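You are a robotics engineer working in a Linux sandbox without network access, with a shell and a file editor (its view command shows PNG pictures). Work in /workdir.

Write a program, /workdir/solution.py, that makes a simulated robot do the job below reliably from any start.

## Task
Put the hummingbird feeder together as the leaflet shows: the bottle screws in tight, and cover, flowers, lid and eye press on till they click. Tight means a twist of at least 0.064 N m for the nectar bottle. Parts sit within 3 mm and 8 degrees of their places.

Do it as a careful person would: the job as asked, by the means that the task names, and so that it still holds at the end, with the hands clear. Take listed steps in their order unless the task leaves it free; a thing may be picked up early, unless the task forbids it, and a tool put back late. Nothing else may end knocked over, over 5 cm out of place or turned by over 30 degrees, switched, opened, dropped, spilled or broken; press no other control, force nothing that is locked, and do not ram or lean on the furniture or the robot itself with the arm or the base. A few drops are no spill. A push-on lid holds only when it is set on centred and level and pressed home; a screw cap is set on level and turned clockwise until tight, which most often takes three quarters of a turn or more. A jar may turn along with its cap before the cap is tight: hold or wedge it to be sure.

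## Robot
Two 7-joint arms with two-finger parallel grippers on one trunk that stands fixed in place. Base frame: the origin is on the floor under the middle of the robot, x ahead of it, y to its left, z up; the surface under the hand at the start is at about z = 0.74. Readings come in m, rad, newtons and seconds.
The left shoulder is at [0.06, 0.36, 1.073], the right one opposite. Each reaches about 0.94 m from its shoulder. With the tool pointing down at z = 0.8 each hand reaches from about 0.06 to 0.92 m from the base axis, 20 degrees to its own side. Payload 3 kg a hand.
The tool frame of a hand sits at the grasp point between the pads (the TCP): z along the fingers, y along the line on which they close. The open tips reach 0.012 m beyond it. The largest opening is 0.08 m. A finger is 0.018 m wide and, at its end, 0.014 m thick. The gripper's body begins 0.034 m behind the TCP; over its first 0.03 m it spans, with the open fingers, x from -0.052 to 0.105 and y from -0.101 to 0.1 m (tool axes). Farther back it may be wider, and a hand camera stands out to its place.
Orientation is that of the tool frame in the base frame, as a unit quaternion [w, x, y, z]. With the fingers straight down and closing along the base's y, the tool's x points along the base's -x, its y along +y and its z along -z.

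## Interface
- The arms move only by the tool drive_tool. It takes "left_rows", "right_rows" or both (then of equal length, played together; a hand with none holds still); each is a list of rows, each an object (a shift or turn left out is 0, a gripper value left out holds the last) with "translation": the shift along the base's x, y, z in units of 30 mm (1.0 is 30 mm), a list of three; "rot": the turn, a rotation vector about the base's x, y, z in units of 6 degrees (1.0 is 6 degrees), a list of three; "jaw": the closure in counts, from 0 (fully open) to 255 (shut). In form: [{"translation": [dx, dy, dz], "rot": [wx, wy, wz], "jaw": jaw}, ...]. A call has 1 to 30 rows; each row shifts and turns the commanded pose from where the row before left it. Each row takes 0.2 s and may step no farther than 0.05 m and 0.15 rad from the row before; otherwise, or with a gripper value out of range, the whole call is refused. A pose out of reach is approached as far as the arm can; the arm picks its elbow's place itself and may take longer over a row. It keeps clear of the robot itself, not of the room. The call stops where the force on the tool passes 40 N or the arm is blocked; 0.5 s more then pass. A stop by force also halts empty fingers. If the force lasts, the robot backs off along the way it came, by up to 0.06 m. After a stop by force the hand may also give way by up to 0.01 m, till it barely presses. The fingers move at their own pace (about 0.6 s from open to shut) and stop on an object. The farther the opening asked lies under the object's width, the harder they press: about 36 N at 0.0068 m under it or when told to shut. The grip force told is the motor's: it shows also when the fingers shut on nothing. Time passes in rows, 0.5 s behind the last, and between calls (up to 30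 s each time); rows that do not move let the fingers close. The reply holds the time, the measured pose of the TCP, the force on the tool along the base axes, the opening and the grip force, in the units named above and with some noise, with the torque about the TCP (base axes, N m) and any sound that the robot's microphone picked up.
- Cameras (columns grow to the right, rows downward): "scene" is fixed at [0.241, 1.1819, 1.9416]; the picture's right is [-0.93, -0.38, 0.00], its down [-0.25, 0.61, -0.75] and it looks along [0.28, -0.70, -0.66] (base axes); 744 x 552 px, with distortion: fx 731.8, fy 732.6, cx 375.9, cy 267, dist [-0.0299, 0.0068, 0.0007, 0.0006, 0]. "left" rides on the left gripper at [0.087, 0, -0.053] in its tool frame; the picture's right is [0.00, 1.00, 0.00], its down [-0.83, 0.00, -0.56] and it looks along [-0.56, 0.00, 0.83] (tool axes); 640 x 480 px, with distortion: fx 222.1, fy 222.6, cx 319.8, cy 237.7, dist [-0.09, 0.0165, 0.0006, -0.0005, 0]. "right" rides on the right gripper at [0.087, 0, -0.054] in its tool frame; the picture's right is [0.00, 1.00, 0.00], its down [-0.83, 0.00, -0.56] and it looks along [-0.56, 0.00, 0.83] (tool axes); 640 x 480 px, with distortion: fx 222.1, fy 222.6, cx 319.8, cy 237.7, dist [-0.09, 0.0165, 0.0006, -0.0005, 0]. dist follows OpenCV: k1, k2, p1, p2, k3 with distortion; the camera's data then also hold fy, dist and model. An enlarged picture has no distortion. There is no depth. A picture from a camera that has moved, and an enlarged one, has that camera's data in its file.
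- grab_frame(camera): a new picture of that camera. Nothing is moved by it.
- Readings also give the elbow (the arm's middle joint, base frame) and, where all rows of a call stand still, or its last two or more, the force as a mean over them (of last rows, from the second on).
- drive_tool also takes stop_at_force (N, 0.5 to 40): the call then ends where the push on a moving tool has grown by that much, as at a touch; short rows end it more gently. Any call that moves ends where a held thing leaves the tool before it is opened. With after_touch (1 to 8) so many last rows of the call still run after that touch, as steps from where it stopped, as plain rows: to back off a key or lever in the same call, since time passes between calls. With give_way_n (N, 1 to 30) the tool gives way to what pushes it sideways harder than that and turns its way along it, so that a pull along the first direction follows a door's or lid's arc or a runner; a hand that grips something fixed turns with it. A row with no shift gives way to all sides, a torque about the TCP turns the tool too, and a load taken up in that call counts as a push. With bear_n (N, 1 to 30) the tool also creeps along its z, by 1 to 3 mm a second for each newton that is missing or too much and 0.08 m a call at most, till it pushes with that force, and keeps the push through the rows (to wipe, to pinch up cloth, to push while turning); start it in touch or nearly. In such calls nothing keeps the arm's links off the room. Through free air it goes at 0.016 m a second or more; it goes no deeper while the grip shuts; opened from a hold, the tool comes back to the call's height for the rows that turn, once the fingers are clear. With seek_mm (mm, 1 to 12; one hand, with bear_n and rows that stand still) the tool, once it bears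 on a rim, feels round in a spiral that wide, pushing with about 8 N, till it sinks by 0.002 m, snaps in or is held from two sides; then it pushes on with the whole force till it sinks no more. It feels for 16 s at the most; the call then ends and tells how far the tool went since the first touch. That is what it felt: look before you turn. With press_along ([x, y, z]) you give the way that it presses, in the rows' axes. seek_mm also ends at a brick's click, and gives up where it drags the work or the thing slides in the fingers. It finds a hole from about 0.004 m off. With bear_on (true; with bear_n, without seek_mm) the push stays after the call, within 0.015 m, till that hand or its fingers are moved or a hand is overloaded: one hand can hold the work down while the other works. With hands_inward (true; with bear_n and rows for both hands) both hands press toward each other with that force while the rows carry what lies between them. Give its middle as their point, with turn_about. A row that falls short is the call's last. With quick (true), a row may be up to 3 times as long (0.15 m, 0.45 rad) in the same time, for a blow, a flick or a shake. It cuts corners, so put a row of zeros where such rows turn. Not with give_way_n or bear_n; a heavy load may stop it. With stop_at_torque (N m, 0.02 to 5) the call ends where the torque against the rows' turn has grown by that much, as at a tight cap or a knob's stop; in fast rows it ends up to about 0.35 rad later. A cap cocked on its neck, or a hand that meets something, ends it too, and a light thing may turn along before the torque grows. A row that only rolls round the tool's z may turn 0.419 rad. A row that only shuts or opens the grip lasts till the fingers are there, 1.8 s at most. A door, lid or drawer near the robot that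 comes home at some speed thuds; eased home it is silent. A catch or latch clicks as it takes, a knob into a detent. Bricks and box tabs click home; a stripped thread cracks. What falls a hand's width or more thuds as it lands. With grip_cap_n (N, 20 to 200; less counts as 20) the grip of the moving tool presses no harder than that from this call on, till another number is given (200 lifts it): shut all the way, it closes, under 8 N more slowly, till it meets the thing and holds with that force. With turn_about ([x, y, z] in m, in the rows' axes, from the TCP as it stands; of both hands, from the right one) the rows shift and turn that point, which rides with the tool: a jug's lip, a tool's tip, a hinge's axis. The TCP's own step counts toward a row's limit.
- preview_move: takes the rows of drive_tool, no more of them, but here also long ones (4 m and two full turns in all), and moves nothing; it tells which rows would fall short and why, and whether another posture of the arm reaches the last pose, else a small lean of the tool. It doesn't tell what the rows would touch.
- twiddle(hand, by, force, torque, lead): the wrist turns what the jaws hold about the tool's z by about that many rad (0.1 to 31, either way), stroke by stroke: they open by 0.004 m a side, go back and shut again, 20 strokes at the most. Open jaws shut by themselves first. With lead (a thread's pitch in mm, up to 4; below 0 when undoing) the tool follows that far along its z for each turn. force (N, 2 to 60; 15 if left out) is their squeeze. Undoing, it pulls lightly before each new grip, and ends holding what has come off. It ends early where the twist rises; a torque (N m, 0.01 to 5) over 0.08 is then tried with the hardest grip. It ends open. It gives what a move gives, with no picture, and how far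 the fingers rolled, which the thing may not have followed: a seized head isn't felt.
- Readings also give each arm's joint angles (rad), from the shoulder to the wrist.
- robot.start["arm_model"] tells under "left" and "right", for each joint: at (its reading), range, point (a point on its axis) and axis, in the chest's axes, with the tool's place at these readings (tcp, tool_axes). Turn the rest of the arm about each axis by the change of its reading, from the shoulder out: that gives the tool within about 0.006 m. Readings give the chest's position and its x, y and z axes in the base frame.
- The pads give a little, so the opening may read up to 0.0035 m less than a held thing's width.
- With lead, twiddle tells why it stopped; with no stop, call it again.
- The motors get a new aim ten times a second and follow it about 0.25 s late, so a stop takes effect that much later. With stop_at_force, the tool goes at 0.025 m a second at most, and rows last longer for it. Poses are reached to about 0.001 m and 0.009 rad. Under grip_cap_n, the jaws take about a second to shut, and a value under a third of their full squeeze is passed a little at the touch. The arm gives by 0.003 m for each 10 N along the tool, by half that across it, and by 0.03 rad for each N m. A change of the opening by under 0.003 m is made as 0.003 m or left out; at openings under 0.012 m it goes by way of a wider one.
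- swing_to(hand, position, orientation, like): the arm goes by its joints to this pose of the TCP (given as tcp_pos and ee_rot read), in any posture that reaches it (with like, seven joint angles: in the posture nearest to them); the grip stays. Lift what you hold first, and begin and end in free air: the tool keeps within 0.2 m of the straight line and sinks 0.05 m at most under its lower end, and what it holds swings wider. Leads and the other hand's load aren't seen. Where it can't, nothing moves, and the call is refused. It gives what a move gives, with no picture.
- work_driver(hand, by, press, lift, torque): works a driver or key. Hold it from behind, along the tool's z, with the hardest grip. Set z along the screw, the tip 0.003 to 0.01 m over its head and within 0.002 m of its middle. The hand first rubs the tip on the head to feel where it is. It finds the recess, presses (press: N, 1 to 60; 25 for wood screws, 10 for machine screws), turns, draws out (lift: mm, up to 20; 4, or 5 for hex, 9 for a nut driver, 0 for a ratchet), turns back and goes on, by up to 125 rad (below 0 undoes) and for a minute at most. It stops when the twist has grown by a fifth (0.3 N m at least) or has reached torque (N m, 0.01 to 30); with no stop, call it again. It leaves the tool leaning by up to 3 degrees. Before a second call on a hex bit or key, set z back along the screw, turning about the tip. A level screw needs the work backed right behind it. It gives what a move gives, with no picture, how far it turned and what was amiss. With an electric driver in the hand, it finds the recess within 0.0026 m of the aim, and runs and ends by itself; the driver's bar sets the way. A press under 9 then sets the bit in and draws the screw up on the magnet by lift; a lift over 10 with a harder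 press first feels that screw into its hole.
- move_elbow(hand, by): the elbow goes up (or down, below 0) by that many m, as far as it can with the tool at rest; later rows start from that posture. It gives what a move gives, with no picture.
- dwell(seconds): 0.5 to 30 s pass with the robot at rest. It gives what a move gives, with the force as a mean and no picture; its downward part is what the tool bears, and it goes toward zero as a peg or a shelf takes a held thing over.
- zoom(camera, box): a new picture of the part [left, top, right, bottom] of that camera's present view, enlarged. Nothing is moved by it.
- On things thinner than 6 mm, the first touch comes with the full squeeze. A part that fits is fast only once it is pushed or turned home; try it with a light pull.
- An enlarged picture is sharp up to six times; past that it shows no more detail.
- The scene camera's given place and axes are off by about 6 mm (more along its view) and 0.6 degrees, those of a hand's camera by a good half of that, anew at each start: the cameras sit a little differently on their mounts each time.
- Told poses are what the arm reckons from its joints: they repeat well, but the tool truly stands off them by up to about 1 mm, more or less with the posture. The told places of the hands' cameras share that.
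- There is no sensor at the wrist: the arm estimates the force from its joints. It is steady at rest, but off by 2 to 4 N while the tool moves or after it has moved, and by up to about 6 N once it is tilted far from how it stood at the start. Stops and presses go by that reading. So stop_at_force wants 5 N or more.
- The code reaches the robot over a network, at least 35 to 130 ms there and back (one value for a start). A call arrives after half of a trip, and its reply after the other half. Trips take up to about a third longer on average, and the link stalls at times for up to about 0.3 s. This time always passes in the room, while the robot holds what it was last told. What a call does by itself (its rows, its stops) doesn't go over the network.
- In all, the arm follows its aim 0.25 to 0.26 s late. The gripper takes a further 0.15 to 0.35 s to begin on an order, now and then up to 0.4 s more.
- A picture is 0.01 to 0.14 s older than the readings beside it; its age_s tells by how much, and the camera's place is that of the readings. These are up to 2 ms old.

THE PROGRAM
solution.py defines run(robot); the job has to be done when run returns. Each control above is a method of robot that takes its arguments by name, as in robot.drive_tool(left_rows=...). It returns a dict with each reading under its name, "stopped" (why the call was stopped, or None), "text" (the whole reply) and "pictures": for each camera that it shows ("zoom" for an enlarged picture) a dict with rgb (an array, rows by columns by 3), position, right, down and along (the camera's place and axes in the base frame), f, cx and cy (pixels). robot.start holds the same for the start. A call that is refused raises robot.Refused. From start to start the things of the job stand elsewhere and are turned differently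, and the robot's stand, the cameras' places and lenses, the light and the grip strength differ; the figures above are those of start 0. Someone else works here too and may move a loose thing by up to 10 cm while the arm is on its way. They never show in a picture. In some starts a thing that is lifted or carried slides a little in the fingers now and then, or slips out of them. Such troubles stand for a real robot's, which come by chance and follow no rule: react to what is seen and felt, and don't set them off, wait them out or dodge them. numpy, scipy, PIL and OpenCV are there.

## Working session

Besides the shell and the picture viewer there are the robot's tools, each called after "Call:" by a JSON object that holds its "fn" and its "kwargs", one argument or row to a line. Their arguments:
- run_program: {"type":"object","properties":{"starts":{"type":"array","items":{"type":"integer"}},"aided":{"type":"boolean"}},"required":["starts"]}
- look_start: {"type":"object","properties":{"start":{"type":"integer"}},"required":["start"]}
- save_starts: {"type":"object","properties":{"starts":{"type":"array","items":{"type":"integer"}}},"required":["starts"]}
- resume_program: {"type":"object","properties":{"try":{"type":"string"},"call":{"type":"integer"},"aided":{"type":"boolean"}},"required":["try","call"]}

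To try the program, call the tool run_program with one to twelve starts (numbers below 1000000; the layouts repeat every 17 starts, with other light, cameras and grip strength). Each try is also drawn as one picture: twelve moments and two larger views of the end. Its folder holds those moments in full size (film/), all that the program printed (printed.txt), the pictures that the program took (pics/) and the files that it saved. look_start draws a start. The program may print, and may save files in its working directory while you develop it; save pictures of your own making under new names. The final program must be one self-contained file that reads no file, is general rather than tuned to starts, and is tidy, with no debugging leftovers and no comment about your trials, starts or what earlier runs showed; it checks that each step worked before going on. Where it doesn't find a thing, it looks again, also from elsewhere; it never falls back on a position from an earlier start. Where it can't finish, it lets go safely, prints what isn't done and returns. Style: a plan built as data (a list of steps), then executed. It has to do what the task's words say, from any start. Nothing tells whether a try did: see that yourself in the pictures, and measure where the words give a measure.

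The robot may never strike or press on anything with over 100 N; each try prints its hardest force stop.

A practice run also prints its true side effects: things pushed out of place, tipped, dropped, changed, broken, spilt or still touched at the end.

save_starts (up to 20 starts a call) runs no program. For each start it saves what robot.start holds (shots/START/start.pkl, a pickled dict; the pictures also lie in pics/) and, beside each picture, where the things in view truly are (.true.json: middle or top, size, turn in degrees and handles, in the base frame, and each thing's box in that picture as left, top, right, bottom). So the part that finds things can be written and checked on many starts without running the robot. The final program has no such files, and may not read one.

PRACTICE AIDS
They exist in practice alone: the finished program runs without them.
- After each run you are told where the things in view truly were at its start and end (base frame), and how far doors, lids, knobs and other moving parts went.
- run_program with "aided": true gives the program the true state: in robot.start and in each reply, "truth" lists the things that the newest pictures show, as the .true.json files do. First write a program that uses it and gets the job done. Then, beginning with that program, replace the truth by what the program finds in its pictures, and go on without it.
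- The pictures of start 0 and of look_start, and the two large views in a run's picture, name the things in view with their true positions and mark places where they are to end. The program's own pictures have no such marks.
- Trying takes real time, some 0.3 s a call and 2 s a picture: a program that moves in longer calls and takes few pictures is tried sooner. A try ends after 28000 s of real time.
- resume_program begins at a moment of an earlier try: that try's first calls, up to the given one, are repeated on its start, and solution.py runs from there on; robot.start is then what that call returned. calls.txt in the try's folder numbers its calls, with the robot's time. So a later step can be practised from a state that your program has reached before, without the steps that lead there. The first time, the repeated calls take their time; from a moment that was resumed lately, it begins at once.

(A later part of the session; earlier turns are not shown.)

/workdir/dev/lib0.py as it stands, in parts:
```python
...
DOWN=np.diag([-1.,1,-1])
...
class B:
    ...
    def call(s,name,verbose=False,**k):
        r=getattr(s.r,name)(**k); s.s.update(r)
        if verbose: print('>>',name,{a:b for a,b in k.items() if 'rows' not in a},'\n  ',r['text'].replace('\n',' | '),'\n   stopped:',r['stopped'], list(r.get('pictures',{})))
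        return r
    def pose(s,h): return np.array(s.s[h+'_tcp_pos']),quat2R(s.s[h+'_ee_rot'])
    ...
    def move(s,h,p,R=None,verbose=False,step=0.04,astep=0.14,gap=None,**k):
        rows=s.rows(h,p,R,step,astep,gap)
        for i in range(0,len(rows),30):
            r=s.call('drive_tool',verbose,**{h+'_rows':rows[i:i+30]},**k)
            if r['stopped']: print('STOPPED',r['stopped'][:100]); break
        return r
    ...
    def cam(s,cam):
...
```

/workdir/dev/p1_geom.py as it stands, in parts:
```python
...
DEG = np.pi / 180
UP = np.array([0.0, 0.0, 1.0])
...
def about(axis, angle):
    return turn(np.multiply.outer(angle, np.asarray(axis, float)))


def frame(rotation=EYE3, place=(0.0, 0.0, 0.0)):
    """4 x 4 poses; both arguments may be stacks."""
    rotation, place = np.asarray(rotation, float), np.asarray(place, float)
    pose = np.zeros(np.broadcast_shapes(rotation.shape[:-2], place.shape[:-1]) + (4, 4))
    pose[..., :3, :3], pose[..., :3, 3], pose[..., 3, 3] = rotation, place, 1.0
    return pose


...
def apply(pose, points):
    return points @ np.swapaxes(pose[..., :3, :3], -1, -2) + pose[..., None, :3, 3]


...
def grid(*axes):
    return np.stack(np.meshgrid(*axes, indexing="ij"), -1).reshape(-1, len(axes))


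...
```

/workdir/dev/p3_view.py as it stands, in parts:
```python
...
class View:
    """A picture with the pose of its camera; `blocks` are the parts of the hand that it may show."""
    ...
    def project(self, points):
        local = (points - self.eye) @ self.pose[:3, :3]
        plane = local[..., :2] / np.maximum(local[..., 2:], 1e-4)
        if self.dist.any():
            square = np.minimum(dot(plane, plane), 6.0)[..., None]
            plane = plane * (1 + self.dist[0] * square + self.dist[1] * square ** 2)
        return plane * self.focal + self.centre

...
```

```bash
cd /workdir && cat dev/e5.py | cut -c1-200; cat runs/007_start2/printed.txt | cut -c1-260 | head -30; grep -n "basin" dev/e2.py dev/e3.py | cut -c1-200
```

```text
def run(robot):
    b=B(robot); b.cam('left'); h='left'; Z=np.array([0,0,1.]); data=[]
    def keep(tag,h,r,X=None):
        data.append(dict(tag=tag,hand=h,pic=r['pictures']['zoom'],tcp=b.s[h+'_tcp_pos'],rot=b.s[h+'_ee_rot'],gap=b.s[h+'_finger_gap'],X=X))
    def snap(tag,h,X,half):
        b.call('dwell',seconds=0.5); keep(tag,h,b.zoom_at(h,X,half),X)
    basin=np.array([.740,-.010,.74])
    b.move('left',[0.55,0.45,1.0],DOWN)
    h='right'
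    b.move(h,[0.55,-0.5,0.9],DOWN)
    for g in (0.0,0.03,0.08):
        b.grip(h,g); b.call('dwell',seconds=0.5)
        keep('fing',h,b.call('zoom',camera=h,box=[180,240,460,450]))
        if g<0.01: keep('fing',h,b.call('zoom',camera=h,box=[240,290,400,410]))
    c=np.array([0.553,-0.164,0.766])
    for yaw,off,hh in [(0,0.06,0.11),(0,0,0.09),(40,-0.05,0.07),(90,-0.05,0.07),(0,-0.1,0.06),(-70,-0.08,0.06),(-100,-0.03,0.08),(130,0.0,0.09),(180,0.0,0.09)]:
        R=rz(yaw)@DOWN; b.move(h,c-R@np.array([off,0,hh]),R); snap('nectar bottle',h,c,0.065)
    b.move(h,[0.6,-0.1,0.9],rz(90)@DOWN)
    for yaw,off,hh,t in [(30,0.02,0.14,0),(90,-0.05,0.1,0),(130,0,0.12,0),(-30,-0.03,0.1,0),(30,0,0.17,25),(60,-0.03,0.2,40)]:
        R=rz(yaw)@rv([0,np.radians(-t),0])@DOWN; b.move(h,basin+Z*0.014-R@np.array([off,0,hh]),R); snap('feeder basin',h,basin+Z*0.014,0.085)
    b.move(h,[0.55,-0.35,0.95],DOWN); h='left'
    v=np.array([.618,.049,.74])
    b.move(h,v+Z*0.08,DOWN,gap=0.04); b.move(h,v+Z*0.018,DOWN)
    b.say('grip valve',h,b.grip(h,0)); b.move(h,v+Z*0.07); b.move(h,basin+Z*0.07); b.move(h,basin+Z*0.035)
    b.say('valve down',h,b.move(h,basin+Z*0.012,step=0.002,stop_at_force=5)); b.say('open',h,b.grip(h,0.035)); b.move(h,basin+Z*0.09); b.tr('valve','basin')
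    c=np.array([.83,.191,.74])
    b.move(h,c+Z*0.09,DOWN,gap=0.06); b.move(h,c+Z*0.030)
    b.say('grip cover',h,b.grip(h,0)); b.move(h,c+Z*0.10); b.move(h,basin+Z*0.10); b.move(h,basin+Z*0.07)
    b.say('cover down',h,b.move(h,basin+Z*0.04,step=0.002,stop_at_force=5)); b.tr('cover','basin')
    p,_=b.pose(h)
    for k in range(1,14):
        r=b.call('drive_tool',left_rows=[{'translation':[0,0,-0.001/0.03]}]); b.say(f'push {k}',h,r)
        if r.get('heard') or r['stopped']: break
    b.say('open',h,b.grip(h,0.06)); b.move(h,basin+Z*0.12); b.tr('cover','basin')
    pickle.dump(data,open('data.pkl','wb'))
[grip valve] t=75.0 p=[0.6181, 0.0497, 0.7575] F=[0.5, 0.0, 0.2] M=[-0.02, 0.17, -0.07] gap=0.0225 g=31.9 stop=None [] []
STOPPED stopped in row 9 (left hand): the force on the tool changed by as much as was asked; the commanded pose now lies on the row's line, as far along as the tool got
[valve down] t=80.9 p=[0.7402, -0.0098, 0.7639] F=[0.0, -0.5, 1.5] M=[0.17, 0.07, -0.03] gap=0.0225 g=31.9 stop=stopped in row 9 (left hand): the force on the tool changed by as much as was asked; the commanded pose now lies on the row's line, as far along as 
[open] t=82.1 p=[0.7402, -0.0098, 0.7638] F=[0.2, -0.3, 1.3] M=[0.15, 0.08, -0.05] gap=0.0354 g=0.0 stop=None [] []
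   truth: [('basin', [0.74, -0.01, 0.754], -90.0, 0), ('valve', [0.741, -0.01, 0.755], -101.0, 0)]
[grip cover] t=88.1 p=[0.8303, 0.1909, 0.7696] F=[1.4, 0.2, 0.9] M=[0.24, 0.31, 0.03] gap=0.0414 g=31.9 stop=None [] []
STOPPED stopped in row 12 (left hand): the force on the tool changed by as much as was asked; the commanded pose now lies on the row's line, as far along as the tool got
[cover down] t=94.8 p=[0.7402, -0.0102, 0.7908] F=[-0.2, -0.1, -1.0] M=[0.09, 0.07, -0.11] gap=0.0414 g=31.8 stop=stopped in row 12 (left hand): the force on the tool changed by as much as was asked; the commanded pose now lies on the row's line, as far along 
   truth: [('basin', [0.74, -0.01, 0.754], -90.0, 0), ('cover', [0.74, -0.01, 0.778], -82.0, 0)]
[push 1] t=95.8 p=[0.7399, -0.0097, 0.7908] F=[0.2, -1.5, 1.8] M=[0.17, 0.05, -0.11] gap=0.0414 g=32.0 stop=None [] []
[push 2] t=96.7 p=[0.7397, -0.0097, 0.7906] F=[-0.7, -1.0, 3.5] M=[0.18, 0.07, -0.11] gap=0.0414 g=32.5 stop=None [] []
[push 3] t=97.5 p=[0.7401, -0.0099, 0.7905] F=[-1.2, -0.7, 4.9] M=[0.2, 0.1, -0.12] gap=0.0414 g=32.0 stop=None [] []
[push 4] t=98.4 p=[0.7404, -0.0099, 0.7905] F=[-2.7, 0.0, 7.1] M=[0.19, 0.11, -0.1] gap=0.0414 g=32.4 stop=None [] []
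[push 5] t=99.2 p=[0.7405, -0.01, 0.7905] F=[-2.1, -0.4, 6.5] M=[0.21, 0.1, -0.11] gap=0.0414 g=32.2 stop=None [] []
[push 6] t=100.1 p=[0.7405, -0.01, 0.7905] F=[-1.7, -1.2, 7.8] M=[0.22, 0.11, -0.11] gap=0.0414 g=32.0 stop=None [] []
[push 7] t=100.9 p=[0.7405, -0.0099, 0.7905] F=[-2.3, -1.0, 9.3] M=[0.23, 0.15, -0.11] gap=0.0414 g=31.3 stop=None [] []
[push 8] t=101.8 p=[0.7406, -0.01, 0.7905] F=[-3.0, -0.5, 10.8] M=[0.23, 0.18, -0.12] gap=0.0414 g=32.0 stop=None [] []
[push 9] t=102.6 p=[0.7407, -0.0101, 0.7904] F=[-3.6, -0.2, 12.4] M=[0.24, 0.17, -0.12] gap=0.0414 g=32.3 stop=None [] []
[push 10] t=103.5 p=[0.741, -0.0102, 0.7903] F=[-4.2, 0.1, 14.0] M=[0.26, 0.18, -0.11] gap=0.0414 g=32.4 stop=None [] []
[push 11] t=104.3 p=[0.741, -0.0103, 0.7903] F=[-3.3, 0.8, 15.2] M=[0.28, 0.17, -0.12] gap=0.0414 g=31.8 stop=None [] []
[push 12] t=105.2 p=[0.7412, -0.0104, 0.7903] F=[-4.4, 1.5, 17.1] M=[0.28, 0.14, -0.11] gap=0.0414 g=31.7 stop=None [] []
[push 13] t=106.0 p=[0.7415, -0.0106, 0.7901] F=[-4.9, 1.8, 18.5] M=[0.27, 0.12, -0.1] gap=0.0414 g=31.8 stop=None [] []
[open] t=107.9 p=[0.7414, -0.0104, 0.7893] F=[1.0, -0.4, 0.2] M=[0.16, 0.13, -0.14] gap=0.0603 g=0.0 stop=None ['heard: snap'] ['heard']
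   truth: [('basin', [0.741, -0.011, 0.754], -90.0, 0), ('cover', [0.741, -0.011, 0.777], -82.0, 0)]
dev/e2.py:24:    for name,half in (('feeder basin',0.1),('float valve',0.025),('bottle lid',0.04)):
dev/e3.py:3:    basin=np.array([.6991,.1566,.74]); Z=np.array([0,0,1.])
dev/e3.py:4:    def obs(z=0.03,half=0.06): b.zoom_at('right',basin+Z*z,half)
dev/e3.py:10:    b.say('grip valve',h,b.grip(h,0)); b.move(h,v+Z*0.07); b.move(h,basin+Z*0.07); obs(0.06,0.03)
dev/e3.py:12:    b.move(h,basin+Z*0.035)
dev/e3.py:13:    b.say('valve down',h,b.move(h,basin+Z*0.012,step=0.002,stop_at_force=5)); b.say('open',h,b.grip(h,0.035)); b.move(h,basin+Z*0.09); obs(0.02,0.05); b.tr('valve','basin')
dev/e3.py:16:    b.say('grip cover',h,b.grip(h,0)); b.move(h,c+Z*0.10); b.move(h,basin+Z*0.10); obs(0.08,0.07)
dev/e3.py:18:    b.move(h,basin+Z*0.07)
dev/e3.py:19:    b.say('cover down',h,b.move(h,basin+Z*0.04,step=0.002,stop_at_force=5)); obs(0.03,0.06); b.tr('cover','basin')
dev/e3.py:22:    obs(0.03,0.06); b.tr('cover','basin')
dev/e3.py:23:    b.say('open',h,b.grip(h,0.06)); b.move(h,basin+Z*0.12); obs(0.03,0.06)
dev/e3.py:28:    a=np.radians(99+72); hole=basin+0.043*np.array([np.cos(a),np.sin(a),0]); R=rz(99+72-180)@DOWN
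dev/e3.py:33:    b.say('open',h,b.grip(h,0.032)); b.move(h,hole+Z*0.12); obs(0.03,0.06); b.tr('flower','basin')
```

```bash
cd /workdir && cat > dev/c1.py <<'EOF'

import pickle
def aim(yaw, tilt=0.0):
    return about(UP, yaw) @ about([0, 1, 0], tilt) @ DOWN
def run(robot):
    b=B(robot); b.cam('left'); data=[]; n=[0]
    def look(tag,h,pts,**k):
        c=b.cam(h); R=np.array([c['right'],c['down'],c['along']]).T
        px=View(c,frame(R,c['position'])).project(np.array(pts)); lo,hi=px.min(0),px.max(0)
        mid=(lo+hi)/2; half=np.maximum((hi-lo)/2,[52,39])
        lo,hi=np.clip(mid-half,0,[640,480]),np.clip(mid+half,0,[640,480])
        r=b.call('zoom',camera=h,box=[int(v) for v in (*lo,*hi)]); p=dict(r['pictures']['zoom'])
        p['jpg']=cv2.imencode('.png',p.pop('rgb'))[1].tobytes()
        data.append(dict(tag=tag,hand=h,pic=p,tcp=b.s[h+'_tcp_pos'],rot=b.s[h+'_ee_rot'],gap=b.s[h+'_finger_gap'],truth=r.get('truth'),**k))
    for h,sg,ys in (('left',1,(0.08,0.28,0.48)),('right',-1,(-0.12,-0.32,-0.52))):
        if h=='left': b.move('right',[0.48,-0.5,1.03],DOWN)
        R=aim(-sg*90*DEG,18*DEG)
        for i,y in enumerate(ys):
            p=np.array([0.70,y,1.10])-R@np.array([0.087,0,-0.054])
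            b.move(h,p,R); b.call('dwell',seconds=0.5)
            T=frame(b.pose(h)[1],b.pose(h)[0]); yc=y-sg*0.03
            print(h,y,b.s[h+'_tcp_pos'],p.round(3),b.s[h+'_joint angles'])
            if i!=1:
                look('fing',h,apply(T,grid([-.012,.016],[-.062,.062],[-.03,.012])),st=i)
            look('wide',h,grid([0.47,1.0],[yc-0.17,yc+0.17],[0.74]),st=i)
            look('tile',h,grid([0.47,0.79],[yc-0.12,yc+0.12],[0.74]),st=i)
            look('tile',h,grid([0.69,1.0],[yc-0.12,yc+0.12],[0.74]),st=i)
        b.move(h,[0.48,0.5*sg,1.03],DOWN)
    pickle.dump(data,open('data.pkl','wb'))
EOF
cat dev/p1_geom.py dev/p3_view.py dev/lib0.py dev/c1.py > solution.py
```

```text
(no output)
```

Call:
{"fn": "run_program", "kwargs": {
  "starts": [0,1],
  "aided": true
}}

```text
start 0: the program ran to its end; ended at 31 s after 37 calls; force stops 0; side effects: none; picture: runs/017_start0/film.png
truly, at the start (base frame, m): feeder basin middle [0.74, 0.09, 0.754], turned -90.0 degrees; float valve middle [0.874, 0.33, 0.751], turned -119.0 degrees; feeder cover middle [0.736, 0.262, 0.757], turned -174.0 degrees; feeder flower middle [0.546, -0.083, 0.752], turned 72.0 degrees; feeder flower middle [0.769, -0.175, 0.752], turned 87.0 degrees; feeder flower middle [0.617, 0.002, 0.752], turned 42.0 degrees; feeder flower middle [0.869, -0.028, 0.752], turned 28.0 degrees; feeder flower middle [0.802, -0.207, 0.752], turned 61.0 degrees; nectar bottle middle [0.758, -0.346, 0.766], turned -48.0 degrees; bottle lid middle [0.57, 0.353, 0.751], turned 38.0 degrees; hanging eye middle [0.681, -0.05, 0.747], turned -111.0 degrees; parts board middle [0.651, -0.146, 0.751], turned -100.0 degrees; parts board middle [0.82, -0.125, 0.751], turned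 -90.0 degrees
truly, at the end (base frame, m): feeder basin middle [0.74, 0.09, 0.754], turned -90.0 degrees; float valve middle [0.874, 0.33, 0.751], turned -119.0 degrees; feeder cover middle [0.736, 0.262, 0.757], turned -174.0 degrees; feeder flower middle [0.546, -0.083, 0.752], turned 72.0 degrees; feeder flower middle [0.769, -0.175, 0.752], turned 87.0 degrees; feeder flower middle [0.617, 0.002, 0.752], turned 42.0 degrees; feeder flower middle [0.869, -0.028, 0.752], turned 28.0 degrees; feeder flower middle [0.802, -0.207, 0.752], turned 61.0 degrees; nectar bottle middle [0.758, -0.346, 0.766], turned -48.0 degrees; bottle lid middle [0.57, 0.353, 0.751], turned 38.0 degrees; hanging eye middle [0.681, -0.05, 0.747], turned -111.0 degrees
left 0.08 [0.6998, 0.0131, 1.0212] [0.7   0.014 1.022] [0.436, 0.792, 0.236, 1.011, -0.424, 1.546, -0.897]
left 0.28 [0.6994, 0.2147, 1.0223] [0.7   0.214 1.022] [0.143, 0.435, 0.192, 1.595, -0.398, 1.251, -1.096]
left 0.48 [0.6999, 0.4134, 1.0218] [0.7   0.414 1.022] [-0.087, 0.328, 0.089, 1.772, -0.389, 1.073, -1.384]
right -0.12 [0.6996, -0.0546, 1.0209] [ 0.7   -0.054  1.022] [0.382, 0.679, 0.206, 1.203, -0.398, 1.452, -0.934]
right -0.32 [0.7011, -0.2524, 1.0217] [ 0.7   -0.254  1.022] [0.124, 0.4, 0.143, 1.649, -0.386, 1.204, -1.157]
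right -0.52 [0.6993, -0.4543, 1.0219] [ 0.7   -0.454  1.022] [-0.103, 0.332, 0.037, 1.768, -0.375, 1.054, -1.449]

start 1: the program ran to its end; ended at 29 s after 37 calls; force stops 0; side effects: none; picture: runs/017_start1/film.png
truly, at the start (base frame, m): feeder basin middle [0.767, -0.004, 0.754], turned -89.0 degrees; float valve middle [0.608, 0.242, 0.751], turned -70.0 degrees; feeder cover middle [0.774, 0.233, 0.757], turned -5.0 degrees; feeder flower middle [0.757, -0.241, 0.752], turned -13.0 degrees; feeder flower middle [0.633, -0.025, 0.752], turned 101.0 degrees; feeder flower middle [0.626, -0.432, 0.75], turned 173.0 degrees; feeder flower middle [0.828, 0.128, 0.752], turned 137.0 degrees; feeder flower middle [0.555, -0.046, 0.752], turned 129.0 degrees; nectar bottle middle [0.855, -0.079, 0.766], turned 100.0 degrees; bottle lid middle [0.578, 0.093, 0.751], turned -34.0 degrees; hanging eye middle [0.859, -0.314, 0.747], turned -70.0 degrees; parts board middle [0.632, -0.278, 0.751], turned -91.0 degrees
truly, at the end (base frame, m): feeder basin middle [0.767, -0.004, 0.754], turned -89.0 degrees; float valve middle [0.608, 0.242, 0.751], turned -70.0 degrees; feeder cover middle [0.774, 0.233, 0.757], turned -5.0 degrees; feeder flower middle [0.757, -0.241, 0.752], turned -13.0 degrees; feeder flower middle [0.633, -0.025, 0.752], turned 101.0 degrees; feeder flower middle [0.626, -0.432, 0.75], turned 173.0 degrees; feeder flower middle [0.828, 0.128, 0.752], turned 137.0 degrees; feeder flower middle [0.555, -0.046, 0.752], turned 129.0 degrees; nectar bottle middle [0.855, -0.079, 0.766], turned 100.0 degrees; bottle lid middle [0.578, 0.093, 0.751], turned -34.0 degrees; hanging eye middle [0.859, -0.314,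 0.747], turned -70.0 degrees; parts board middle [0.632, -0.278, 0.751], turned -91.0 degrees
left 0.08 [0.7002, 0.0137, 1.0222] [0.7   0.014 1.022] [0.424, 0.796, 0.255, 1.007, -0.435, 1.552, -0.894]
left 0.28 [0.6999, 0.214, 1.0211] [0.7   0.214 1.022] [0.127, 0.435, 0.211, 1.604, -0.412, 1.241, -1.091]
left 0.48 [0.7001, 0.4145, 1.0216] [0.7   0.414 1.022] [-0.103, 0.335, 0.108, 1.761, -0.398, 1.089, -1.379]
right -0.12 [0.6999, -0.0543, 1.0217] [ 0.7   -0.054  1.022] [0.401, 0.679, 0.18, 1.196, -0.384, 1.456, -0.942]
right -0.32 [0.6999, -0.2536, 1.0219] [ 0.7   -0.254  1.022] [0.147, 0.393, 0.115, 1.658, -0.379, 1.199, -1.161]
right -0.52 [0.6993, -0.454, 1.022] [ 0.7   -0.454  1.022] [-0.082, 0.332, 0.01, 1.768, -0.361, 1.051, -1.456]
```

```bash
cd /workdir && cat > /tmp/v3.py <<'EOF'
import sys,pickle,cv2,numpy as np
run,tag,w,cols=sys.argv[1],sys.argv[2],int(sys.argv[3]),int(sys.argv[4])
D=[d for d in pickle.load(open(f'/workdir/runs/{run}/data.pkl','rb')) if d['tag']==tag]
if len(sys.argv)>5: D=[D[int(i)] for i in sys.argv[5].split(',')]
ims=[cv2.resize(cv2.imdecode(np.frombuffer(d['pic']['jpg'],np.uint8),1)[...,::-1],(w,w*3//4),interpolation=cv2.INTER_AREA) for d in D]
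print([d['pic']['f'] for d in D])
while len(ims)%cols: ims.append(ims[0]*0)
cv2.imwrite('/tmp/a.png',np.vstack([np.hstack(ims[i:i+cols]) for i in range(0,len(ims),cols)]))
EOF
python3 /tmp/v3.py 017_start0 wide 560 3
```

```text
[367.5, 368.6, 367.5, 368.0, 369.1, 370.1]
```

View /tmp/a.png

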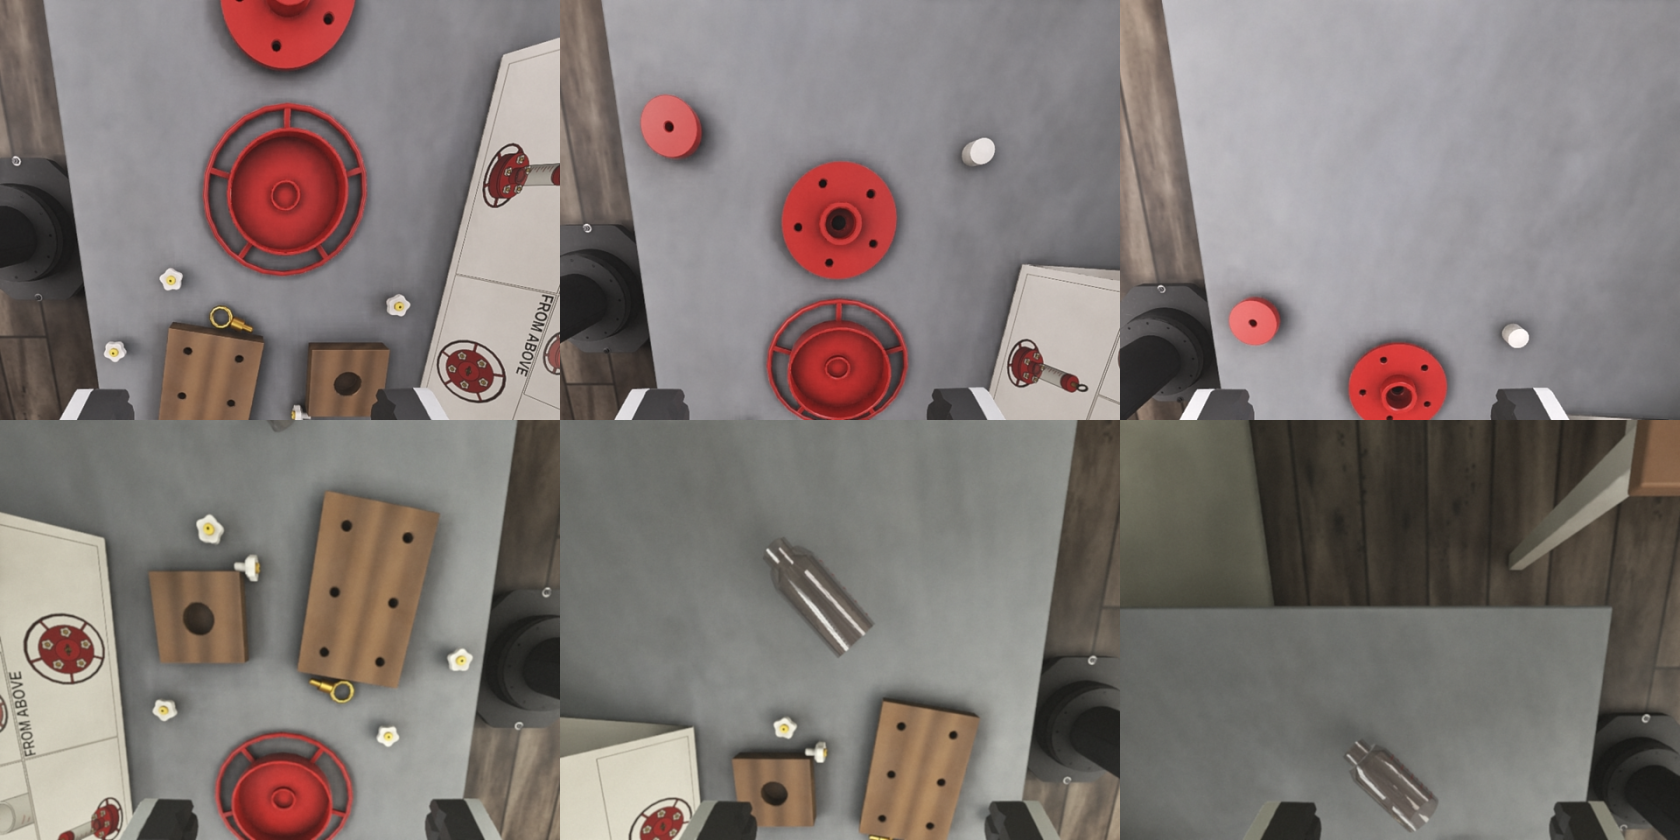

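```bash
cd /workdir && sed -i '/print(h,y,b.s/d' dev/c1.py && cat dev/p1_geom.py dev/p3_view.py dev/lib0.py dev/c1.py > solution.py
```

```text
(no output)
```

Call:
{"fn": "run_program", "kwargs": {
  "starts": [19,20,21,22,23,24,25,26,27,28,29,30],
  "aided": true
}}

```text
start 19: the program ran to its end; ended at 29 s after 37 calls; force stops 0; side effects: none; picture: runs/018_start19/film.png
truly, at the start (base frame, m): feeder basin middle [0.74, -0.01, 0.754], turned -90.0 degrees; float valve middle [0.618, 0.049, 0.751], turned -102.0 degrees; feeder cover middle [0.83, 0.191, 0.757], turned -83.0 degrees; feeder flower middle [0.704, 0.158, 0.752], turned 93.0 degrees; feeder flower middle [0.552, -0.259, 0.752], turned -56.0 degrees; feeder flower middle [0.569, -0.356, 0.752], turned -100.0 degrees; feeder flower middle [0.898, -0.065, 0.752], turned -48.0 degrees; feeder flower middle [0.916, -0.207, 0.752], turned -75.0 degrees; nectar bottle middle [0.553, -0.164, 0.766], turned -101.0 degrees; bottle lid middle [0.674, 0.354, 0.751], turned 24.0 degrees; hanging eye middle [0.583, -0.019, 0.747], turned 47.0 degrees; parts board middle [0.67, -0.255, 0.751], turned -90.0 degrees; parts board middle [0.82, -0.225, 0.751], turned -90.0 degrees
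truly, at the end (base frame, m): feeder basin middle [0.74, -0.01, 0.754], turned -90.0 degrees; float valve middle [0.618, 0.049, 0.751], turned -102.0 degrees; feeder cover middle [0.83, 0.191, 0.757], turned -83.0 degrees; feeder flower middle [0.704, 0.158, 0.752], turned 93.0 degrees; feeder flower middle [0.552, -0.259, 0.752], turned -56.0 degrees; feeder flower middle [0.569, -0.356, 0.752], turned -100.0 degrees; feeder flower middle [0.898, -0.065, 0.752], turned -48.0 degrees; feeder flower middle [0.916, -0.207, 0.752], turned -75.0 degrees; nectar bottle middle [0.553, -0.164, 0.766], turned -101.0 degrees; bottle lid middle [0.674, 0.354, 0.751], turned 24.0 degrees; hanging eye middle [0.583, -0.019, 0.747], turned 47.0 degrees; parts board middle [0.67, -0.255, 0.751], turned -90.0 degrees

start 20: the program ran to its end; ended at 30 s after 37 calls; force stops 0; side effects: none; picture: runs/018_start20/film.png
truly, at the start (base frame, m): feeder basin middle [0.772, 0.007, 0.754], turned -66.0 degrees; float valve middle [0.646, 0.228, 0.751], turned -15.0 degrees; feeder cover middle [0.799, 0.26, 0.757], turned 134.0 degrees; feeder flower middle [0.592, -0.3, 0.752], turned -144.0 degrees; feeder flower middle [0.56, -0.1, 0.752], turned 129.0 degrees; feeder flower middle [0.757, -0.416, 0.752], turned 38.0 degrees; feeder flower middle [0.559, -0.018, 0.752], turned 155.0 degrees; feeder flower middle [0.635, -0.163, 0.752], turned 179.0 degrees; nectar bottle middle [0.909, -0.24, 0.766], turned 65.0 degrees; bottle lid middle [0.579, 0.106, 0.751], turned -142.0 degrees; hanging eye middle [0.596, -0.226, 0.747], turned 98.0 degrees; parts board middle [0.693, -0.279, 0.751], turned -93.0 degrees; parts board middle [0.82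, -0.225, 0.751], turned -90.0 degrees
truly, at the end (base frame, m): feeder basin middle [0.772, 0.007, 0.754], turned -66.0 degrees; float valve middle [0.646, 0.228, 0.751], turned -15.0 degrees; feeder cover middle [0.799, 0.26, 0.757], turned 134.0 degrees; feeder flower middle [0.592, -0.3, 0.752], turned -144.0 degrees; feeder flower middle [0.56, -0.1, 0.752], turned 129.0 degrees; feeder flower middle [0.757, -0.416, 0.752], turned 38.0 degrees; feeder flower middle [0.559, -0.018, 0.752], turned 155.0 degrees; feeder flower middle [0.635, -0.163, 0.752], turned 179.0 degrees; nectar bottle middle [0.909, -0.24, 0.766], turned 65.0 degrees; bottle lid middle [0.579, 0.106, 0.751], turned -142.0 degrees; hanging eye middle [0.596, -0.226, 0.747], turned 98.0 degrees; parts board middle [0.693, -0.279, 0.751], turned -93.0 degrees

start 21: the program ran to its end; ended at 34 s after 37 calls; force stops 0; side effects: none; picture: runs/018_start21/film.png
truly, at the start (base frame, m): feeder basin middle [0.699, 0.156, 0.754], turned -94.0 degrees; float valve middle [0.614, 0.415, 0.751], turned 0.0 degrees; feeder cover middle [0.768, 0.411, 0.757], turned 99.0 degrees; feeder flower middle [0.637, 0.025, 0.752], turned 7.0 degrees; feeder flower middle [0.584, -0.212, 0.752], turned -128.0 degrees; feeder flower middle [0.824, 0.042, 0.752], turned -161.0 degrees; feeder flower middle [0.57, -0.097, 0.752], turned 90.0 degrees; feeder flower middle [0.825, -0.235, 0.752], turned -44.0 degrees; nectar bottle middle [0.876, 0.14, 0.766], turned 97.0 degrees; bottle lid middle [0.558, 0.285, 0.751], turned 91.0 degrees; hanging eye middle [0.542, -0.033, 0.747], turned 28.0 degrees; parts board middle [0.67, -0.105, 0.751], turned -90.0 degrees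; parts board middle [0.82, -0.075, 0.751], turned -90.0 degrees
truly, at the end (base frame, m): feeder basin middle [0.699, 0.156, 0.754], turned -94.0 degrees; float valve middle [0.614, 0.415, 0.751], turned 0.0 degrees; feeder cover middle [0.768, 0.411, 0.757], turned 99.0 degrees; feeder flower middle [0.637, 0.025, 0.752], turned 7.0 degrees; feeder flower middle [0.584, -0.212, 0.752], turned -128.0 degrees; feeder flower middle [0.824, 0.042, 0.752], turned -161.0 degrees; feeder flower middle [0.57, -0.097, 0.752], turned 90.0 degrees; feeder flower middle [0.825, -0.235, 0.752], turned -44.0 degrees; nectar bottle middle [0.876, 0.14, 0.766], turned 97.0 degrees; bottle lid middle [0.558, 0.285, 0.751], turned 91.0 degrees; hanging eye middle [0.542, -0.033, 0.747], turned 28.0 degrees

start 22: the program ran to its end; ended at 31 s after 37 calls; force stops 0; side effects: none; picture: runs/018_start22/film.png
truly, at the start (base frame, m): feeder basin middle [0.785, 0.071, 0.754], turned -114.0 degrees; float valve middle [0.891, 0.3, 0.751], turned 109.0 degrees; feeder cover middle [0.795, 0.383, 0.757], turned 92.0 degrees; feeder flower middle [0.579, 0.237, 0.752], turned 40.0 degrees; feeder flower middle [0.614, 0.037, 0.752], turned 120.0 degrees; feeder flower middle [0.515, -0.252, 0.752], turned -118.0 degrees; feeder flower middle [0.554, 0.067, 0.752], turned 32.0 degrees; feeder flower middle [0.566, -0.003, 0.752], turned 153.0 degrees; nectar bottle middle [0.76, -0.314, 0.765], turned -117.0 degrees; bottle lid middle [0.635, 0.375, 0.751], turned -61.0 degrees; hanging eye middle [0.7, -0.286, 0.747], turned -86.0 degrees; parts board middle [0.635, -0.172, 0.751], turned -92.0 degrees; parts board middle [0.82, -0.125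, 0.751], turned -90.0 degrees
truly, at the end (base frame, m): feeder basin middle [0.785, 0.071, 0.754], turned -114.0 degrees; float valve middle [0.891, 0.3, 0.751], turned 109.0 degrees; feeder cover middle [0.795, 0.383, 0.757], turned 92.0 degrees; feeder flower middle [0.579, 0.237, 0.752], turned 40.0 degrees; feeder flower middle [0.614, 0.037, 0.752], turned 120.0 degrees; feeder flower middle [0.515, -0.252, 0.752], turned -118.0 degrees; feeder flower middle [0.554, 0.067, 0.752], turned 32.0 degrees; feeder flower middle [0.566, -0.003, 0.752], turned 153.0 degrees; nectar bottle middle [0.76, -0.314, 0.765], turned -117.0 degrees; bottle lid middle [0.635, 0.375, 0.751], turned -61.0 degrees; hanging eye middle [0.7, -0.286, 0.747], turned -86.0 degrees

start 23: the program ran to its end; ended at 33 s after 37 calls; force stops 0; side effects: none; picture: runs/018_start23/film.png
truly, at the start (base frame, m): feeder basin middle [0.825, 0.103, 0.754], turned 94.0 degrees; float valve middle [0.549, 0.096, 0.751], turned -175.0 degrees; feeder cover middle [0.844, 0.309, 0.757], turned -178.0 degrees; feeder flower middle [0.631, 0.035, 0.752], turned -147.0 degrees; feeder flower middle [0.68, -0.005, 0.752], turned -5.0 degrees; feeder flower middle [0.578, -0.13, 0.752], turned 106.0 degrees; feeder flower middle [0.591, 0.098, 0.752], turned 170.0 degrees; feeder flower middle [0.646, -0.291, 0.752], turned -21.0 degrees; nectar bottle middle [0.817, -0.27, 0.766], turned -5.0 degrees; bottle lid middle [0.716, 0.359, 0.751], turned 120.0 degrees; hanging eye middle [0.6, -0.025, 0.747], turned 131.0 degrees; parts board middle [0.67, -0.155, 0.751], turned -90.0 degrees; parts board middle [0.82, -0.125, 0.751], turned -90.0 degrees
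truly, at the end (base frame, m): feeder basin middle [0.825, 0.103, 0.754], turned 94.0 degrees; float valve middle [0.549, 0.096, 0.751], turned -175.0 degrees; feeder cover middle [0.844, 0.309, 0.757], turned -178.0 degrees; feeder flower middle [0.631, 0.035, 0.752], turned -147.0 degrees; feeder flower middle [0.68, -0.005, 0.752], turned -5.0 degrees; feeder flower middle [0.578, -0.13, 0.752], turned 106.0 degrees; feeder flower middle [0.591, 0.098, 0.752], turned 170.0 degrees; feeder flower middle [0.646, -0.291, 0.752], turned -21.0 degrees; nectar bottle middle [0.817, -0.27, 0.766], turned -5.0 degrees; bottle lid middle [0.716, 0.359, 0.751], turned 120.0 degrees; hanging eye middle [0.6, -0.025, 0.747], turned 131.0 degrees

start 24: the program ran to its end; ended at 32 s after 37 calls; force stops 0; side effects: none; picture: runs/018_start24/film.png
truly, at the start (base frame, m): feeder basin middle [0.728, 0.246, 0.754], turned -2.0 degrees; float valve middle [0.636, 0.103, 0.751], turned 18.0 degrees; feeder cover middle [0.784, 0.429, 0.757], turned 17.0 degrees; feeder flower middle [0.744, -0.047, 0.752], turned -149.0 degrees; feeder flower middle [0.579, -0.141, 0.752], turned 21.0 degrees; feeder flower middle [0.657, -0.219, 0.75], turned 70.0 degrees; feeder flower middle [0.562, 0.032, 0.752], turned -52.0 degrees; feeder flower middle [0.586, 0.141, 0.752], turned 122.0 degrees; nectar bottle middle [0.802, -0.105, 0.766], turned 0.0 degrees; bottle lid middle [0.593, 0.479, 0.751], turned -23.0 degrees; hanging eye middle [0.83, 0.067, 0.747], turned 109.0 degrees; parts board middle [0.67, -0.055, 0.751], turned -90.0 degrees; parts board middle [0.82, -0.025, 0.751], turned -90.0 degrees
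truly, at the end (base frame, m): feeder basin middle [0.728, 0.246, 0.754], turned -2.0 degrees; float valve middle [0.636, 0.103, 0.751], turned 18.0 degrees; feeder cover middle [0.784, 0.429, 0.757], turned 17.0 degrees; feeder flower middle [0.744, -0.047, 0.752], turned -149.0 degrees; feeder flower middle [0.579, -0.141, 0.752], turned 21.0 degrees; feeder flower middle [0.657, -0.219, 0.75], turned 70.0 degrees; feeder flower middle [0.562, 0.032, 0.752], turned -52.0 degrees; feeder flower middle [0.586, 0.141, 0.752], turned 122.0 degrees; nectar bottle middle [0.802, -0.105, 0.766], turned 0.0 degrees; bottle lid middle [0.593, 0.479, 0.751], turned -23.0 degrees; hanging eye middle [0.83, 0.067, 0.747], turned 109.0 degrees

start 25: the program ran to its end; ended at 30 s after 37 calls; force stops 0; side effects: none; picture: runs/018_start25/film.png
truly, at the start (base frame, m): feeder basin middle [0.818, -0.004, 0.754], turned -145.0 degrees; float valve middle [0.584, -0.015, 0.751], turned -136.0 degrees; feeder cover middle [0.827, 0.22, 0.757], turned -168.0 degrees; feeder flower middle [0.671, -0.433, 0.752], turned 105.0 degrees; feeder flower middle [0.562, -0.275, 0.752], turned -64.0 degrees; feeder flower middle [0.795, -0.439, 0.752], turned 24.0 degrees; feeder flower middle [0.771, -0.287, 0.752], turned -173.0 degrees; feeder flower middle [0.786, -0.37, 0.752], turned 168.0 degrees; nectar bottle middle [0.533, -0.116, 0.766], turned -103.0 degrees; bottle lid middle [0.627, 0.196, 0.751], turned -100.0 degrees; hanging eye middle [0.812, -0.316, 0.747], turned 81.0 degrees; parts board middle [0.685, -0.236, 0.751], turned -97.0 degrees; parts board middle [0.82, -0.225, 0.751], turned -90.0 degrees
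truly, at the end (base frame, m): feeder basin middle [0.818, -0.004, 0.754], turned -145.0 degrees; float valve middle [0.584, -0.015, 0.751], turned -136.0 degrees; feeder cover middle [0.827, 0.22, 0.757], turned -168.0 degrees; feeder flower middle [0.671, -0.433, 0.752], turned 105.0 degrees; feeder flower middle [0.562, -0.275, 0.752], turned -64.0 degrees; feeder flower middle [0.795, -0.439, 0.752], turned 24.0 degrees; feeder flower middle [0.771, -0.287, 0.752], turned -173.0 degrees; feeder flower middle [0.786, -0.37, 0.752], turned 168.0 degrees; nectar bottle middle [0.533, -0.116, 0.766], turned -103.0 degrees; bottle lid middle [0.627, 0.196, 0.751], turned -100.0 degrees; hanging eye middle [0.812, -0.316, 0.747], turned 81.0 degrees; parts board middle [0.685, -0.236, 0.751], turned -97.0 degrees

start 26: the program ran to its end; ended at 31 s after 37 calls; force stops 0; side effects: none; picture: runs/018_start26/film.png
truly, at the start (base frame, m): feeder basin middle [0.833, 0.069, 0.754], turned 163.0 degrees; float valve middle [0.667, 0.04, 0.751], turned 99.0 degrees; feeder cover middle [0.846, 0.3, 0.757], turned 144.0 degrees; feeder flower middle [0.553, -0.103, 0.752], turned -27.0 degrees; feeder flower middle [0.638, 0.229, 0.752], turned -114.0 degrees; feeder flower middle [0.569, 0.116, 0.752], turned 148.0 degrees; feeder flower middle [0.755, -0.254, 0.752], turned 44.0 degrees; feeder flower middle [0.652, 0.115, 0.752], turned -106.0 degrees; nectar bottle middle [0.563, -0.003, 0.766], turned 12.0 degrees; bottle lid middle [0.666, 0.296, 0.751], turned -96.0 degrees; hanging eye middle [0.572, -0.231, 0.747], turned 42.0 degrees; parts board middle [0.67, -0.155, 0.751], turned -90.0 degrees; parts board middle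 [0.82, -0.125, 0.751], turned -90.0 degrees
truly, at the end (base frame, m): feeder basin middle [0.833, 0.069, 0.754], turned 163.0 degrees; float valve middle [0.667, 0.04, 0.751], turned 99.0 degrees; feeder cover middle [0.846, 0.3, 0.757], turned 144.0 degrees; feeder flower middle [0.553, -0.103, 0.752], turned -27.0 degrees; feeder flower middle [0.638, 0.229, 0.752], turned -114.0 degrees; feeder flower middle [0.569, 0.116, 0.752], turned 148.0 degrees; feeder flower middle [0.755, -0.254, 0.752], turned 44.0 degrees; feeder flower middle [0.652, 0.115, 0.752], turned -106.0 degrees; nectar bottle middle [0.563, -0.003, 0.766], turned 12.0 degrees; bottle lid middle [0.666, 0.296, 0.751], turned -96.0 degrees; hanging eye middle [0.572, -0.231, 0.747], turned 42.0 degrees

start 27: the program ran to its end; ended at 33 s after 37 calls; force stops 0; side effects: none; picture: runs/018_start27/film.png
truly, at the start (base frame, m): feeder basin middle [0.74, 0.058, 0.754], turned -116.0 degrees; float valve middle [0.618, 0.228, 0.751], turned -26.0 degrees; feeder cover middle [0.796, 0.295, 0.757], turned 72.0 degrees; feeder flower middle [0.55, -0.331, 0.752], turned 13.0 degrees; feeder flower middle [0.73, -0.376, 0.752], turned -101.0 degrees; feeder flower middle [0.608, -0.405, 0.752], turned 175.0 degrees; feeder flower middle [0.565, 0.1, 0.752], turned 112.0 degrees; feeder flower middle [0.563, -0.219, 0.752], turned 167.0 degrees; nectar bottle middle [0.84, -0.324, 0.766], turned -149.0 degrees; bottle lid middle [0.562, -0.044, 0.751], turned -120.0 degrees; hanging eye middle [0.609, -0.137, 0.747], turned -8.0 degrees; parts board middle [0.67, -0.24, 0.751], turned -95.0 degrees; parts board middle [0.82, -0.225, 0.751], turned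 -90.0 degrees
truly, at the end (base frame, m): feeder basin middle [0.74, 0.058, 0.754], turned -116.0 degrees; float valve middle [0.618, 0.228, 0.751], turned -26.0 degrees; feeder cover middle [0.796, 0.295, 0.757], turned 72.0 degrees; feeder flower middle [0.55, -0.331, 0.752], turned 13.0 degrees; feeder flower middle [0.73, -0.376, 0.752], turned -101.0 degrees; feeder flower middle [0.608, -0.405, 0.752], turned 175.0 degrees; feeder flower middle [0.565, 0.1, 0.752], turned 112.0 degrees; feeder flower middle [0.563, -0.219, 0.752], turned 167.0 degrees; nectar bottle middle [0.84, -0.324, 0.766], turned -149.0 degrees; bottle lid middle [0.562, -0.044, 0.751], turned -120.0 degrees; hanging eye middle [0.609, -0.137, 0.747], turned -8.0 degrees; parts board middle [0.67, -0.24, 0.751], turned -95.0 degrees

start 28: the program ran to its end; ended at 35 s after 37 calls; force stops 0; side effects: none; picture: runs/018_start28/film.png
truly, at the start (base frame, m): feeder basin middle [0.772, 0.008, 0.754], turned 24.0 degrees; float valve middle [0.575, -0.156, 0.751], turned 57.0 degrees; feeder cover middle [0.79, 0.222, 0.757], turned 13.0 degrees; feeder flower middle [0.55, -0.246, 0.752], turned 153.0 degrees; feeder flower middle [0.571, 0.047, 0.752], turned -51.0 degrees; feeder flower middle [0.762, -0.282, 0.752], turned -152.0 degrees; feeder flower middle [0.669, -0.422, 0.752], turned 52.0 degrees; feeder flower middle [0.877, -0.331, 0.752], turned -94.0 degrees; nectar bottle middle [0.911, -0.215, 0.766], turned -96.0 degrees; bottle lid middle [0.586, 0.198, 0.751], turned -125.0 degrees; hanging eye middle [0.812, -0.362, 0.747], turned 106.0 degrees; parts board middle [0.677, -0.244, 0.751], turned -101.0 degrees
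truly, at the end (base frame, m): feeder basin middle [0.772, 0.008, 0.754], turned 24.0 degrees; float valve middle [0.575, -0.156, 0.751], turned 57.0 degrees; feeder cover middle [0.79, 0.222, 0.757], turned 13.0 degrees; feeder flower middle [0.55, -0.246, 0.752], turned 153.0 degrees; feeder flower middle [0.571, 0.047, 0.752], turned -51.0 degrees; feeder flower middle [0.762, -0.282, 0.752], turned -152.0 degrees; feeder flower middle [0.669, -0.422, 0.752], turned 52.0 degrees; feeder flower middle [0.877, -0.331, 0.752], turned -94.0 degrees; nectar bottle middle [0.911, -0.215, 0.766], turned -96.0 degrees; bottle lid middle [0.586, 0.198, 0.751], turned -125.0 degrees; hanging eye middle [0.812, -0.362, 0.747], turned 106.0 degrees; parts board middle [0.677, -0.244, 0.751], turned -101.0 degrees

start 29: the program ran to its end; ended at 32 s after 37 calls; force stops 0; side effects: none; picture: runs/018_start29/film.png
truly, at the start (base frame, m): feeder basin middle [0.838, 0.201, 0.754], turned 58.0 degrees; float valve middle [0.828, 0.405, 0.751], turned 21.0 degrees; feeder cover middle [0.632, 0.239, 0.757], turned 173.0 degrees; feeder flower middle [0.605, -0.041, 0.752], turned 27.0 degrees; feeder flower middle [0.685, 0.096, 0.752], turned -146.0 degrees; feeder flower middle [0.714, -0.194, 0.752], turned -167.0 degrees; feeder flower middle [0.614, 0.046, 0.752], turned -163.0 degrees; feeder flower middle [0.651, -0.18, 0.752], turned 146.0 degrees; nectar bottle middle [0.908, -0.184, 0.766], turned -13.0 degrees; bottle lid middle [0.692, 0.449, 0.751], turned -73.0 degrees; hanging eye middle [0.802, 0.057, 0.747], turned -163.0 degrees; parts board middle [0.72, -0.055, 0.751], turned -90.0 degrees
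truly, at the end (base frame, m): feeder basin middle [0.838, 0.201, 0.754], turned 58.0 degrees; float valve middle [0.828, 0.405, 0.751], turned 21.0 degrees; feeder cover middle [0.632, 0.239, 0.757], turned 173.0 degrees; feeder flower middle [0.605, -0.041, 0.752], turned 27.0 degrees; feeder flower middle [0.685, 0.096, 0.752], turned -146.0 degrees; feeder flower middle [0.714, -0.194, 0.752], turned -167.0 degrees; feeder flower middle [0.614, 0.046, 0.752], turned -163.0 degrees; feeder flower middle [0.651, -0.18, 0.752], turned 146.0 degrees; nectar bottle middle [0.908, -0.184, 0.766], turned -13.0 degrees; bottle lid middle [0.692, 0.449, 0.751], turned -73.0 degrees; hanging eye middle [0.802, 0.057, 0.747], turned -163.0 degrees

start 30: the program ran to its end; ended at 35 s after 37 calls; force stops 0; side effects: none; picture: runs/018_start30/film.png
truly, at the start (base frame, m): feeder basin middle [0.738, 0.154, 0.754], turned -92.0 degrees; float valve middle [0.599, 0.175, 0.751], turned 174.0 degrees; feeder cover middle [0.72, 0.339, 0.757], turned -172.0 degrees; feeder flower middle [0.821, -0.168, 0.752], turned -165.0 degrees; feeder flower middle [0.58, 0.095, 0.752], turned 117.0 degrees; feeder flower middle [0.774, 0.02, 0.752], turned -27.0 degrees; feeder flower middle [0.625, 0.028, 0.752], turned 2.0 degrees; feeder flower middle [0.568, -0.024, 0.752], turned -145.0 degrees; nectar bottle middle [0.885, 0.103, 0.766], turned -105.0 degrees; bottle lid middle [0.739, 0.486, 0.751], turned 88.0 degrees; hanging eye middle [0.724, 0.012, 0.747], turned -57.0 degrees; parts board middle [0.67, -0.105, 0.751], turned -90.0 degrees; parts board middle [0.82, -0.075, 0.751], turned -90.0 degrees
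truly, at the end (base frame, m): feeder basin middle [0.738, 0.154, 0.754], turned -92.0 degrees; float valve middle [0.599, 0.175, 0.751], turned 174.0 degrees; feeder cover middle [0.72, 0.339, 0.757], turned -172.0 degrees; feeder flower middle [0.821, -0.168, 0.752], turned -165.0 degrees; feeder flower middle [0.58, 0.095, 0.752], turned 117.0 degrees; feeder flower middle [0.774, 0.02, 0.752], turned -27.0 degrees; feeder flower middle [0.625, 0.028, 0.752], turned 2.0 degrees; feeder flower middle [0.568, -0.024, 0.752], turned -145.0 degrees; nectar bottle middle [0.885, 0.103, 0.766], turned -105.0 degrees; bottle lid middle [0.739, 0.486, 0.751], turned 88.0 degrees; hanging eye middle [0.724, 0.012, 0.747], turned -57.0 degrees
```

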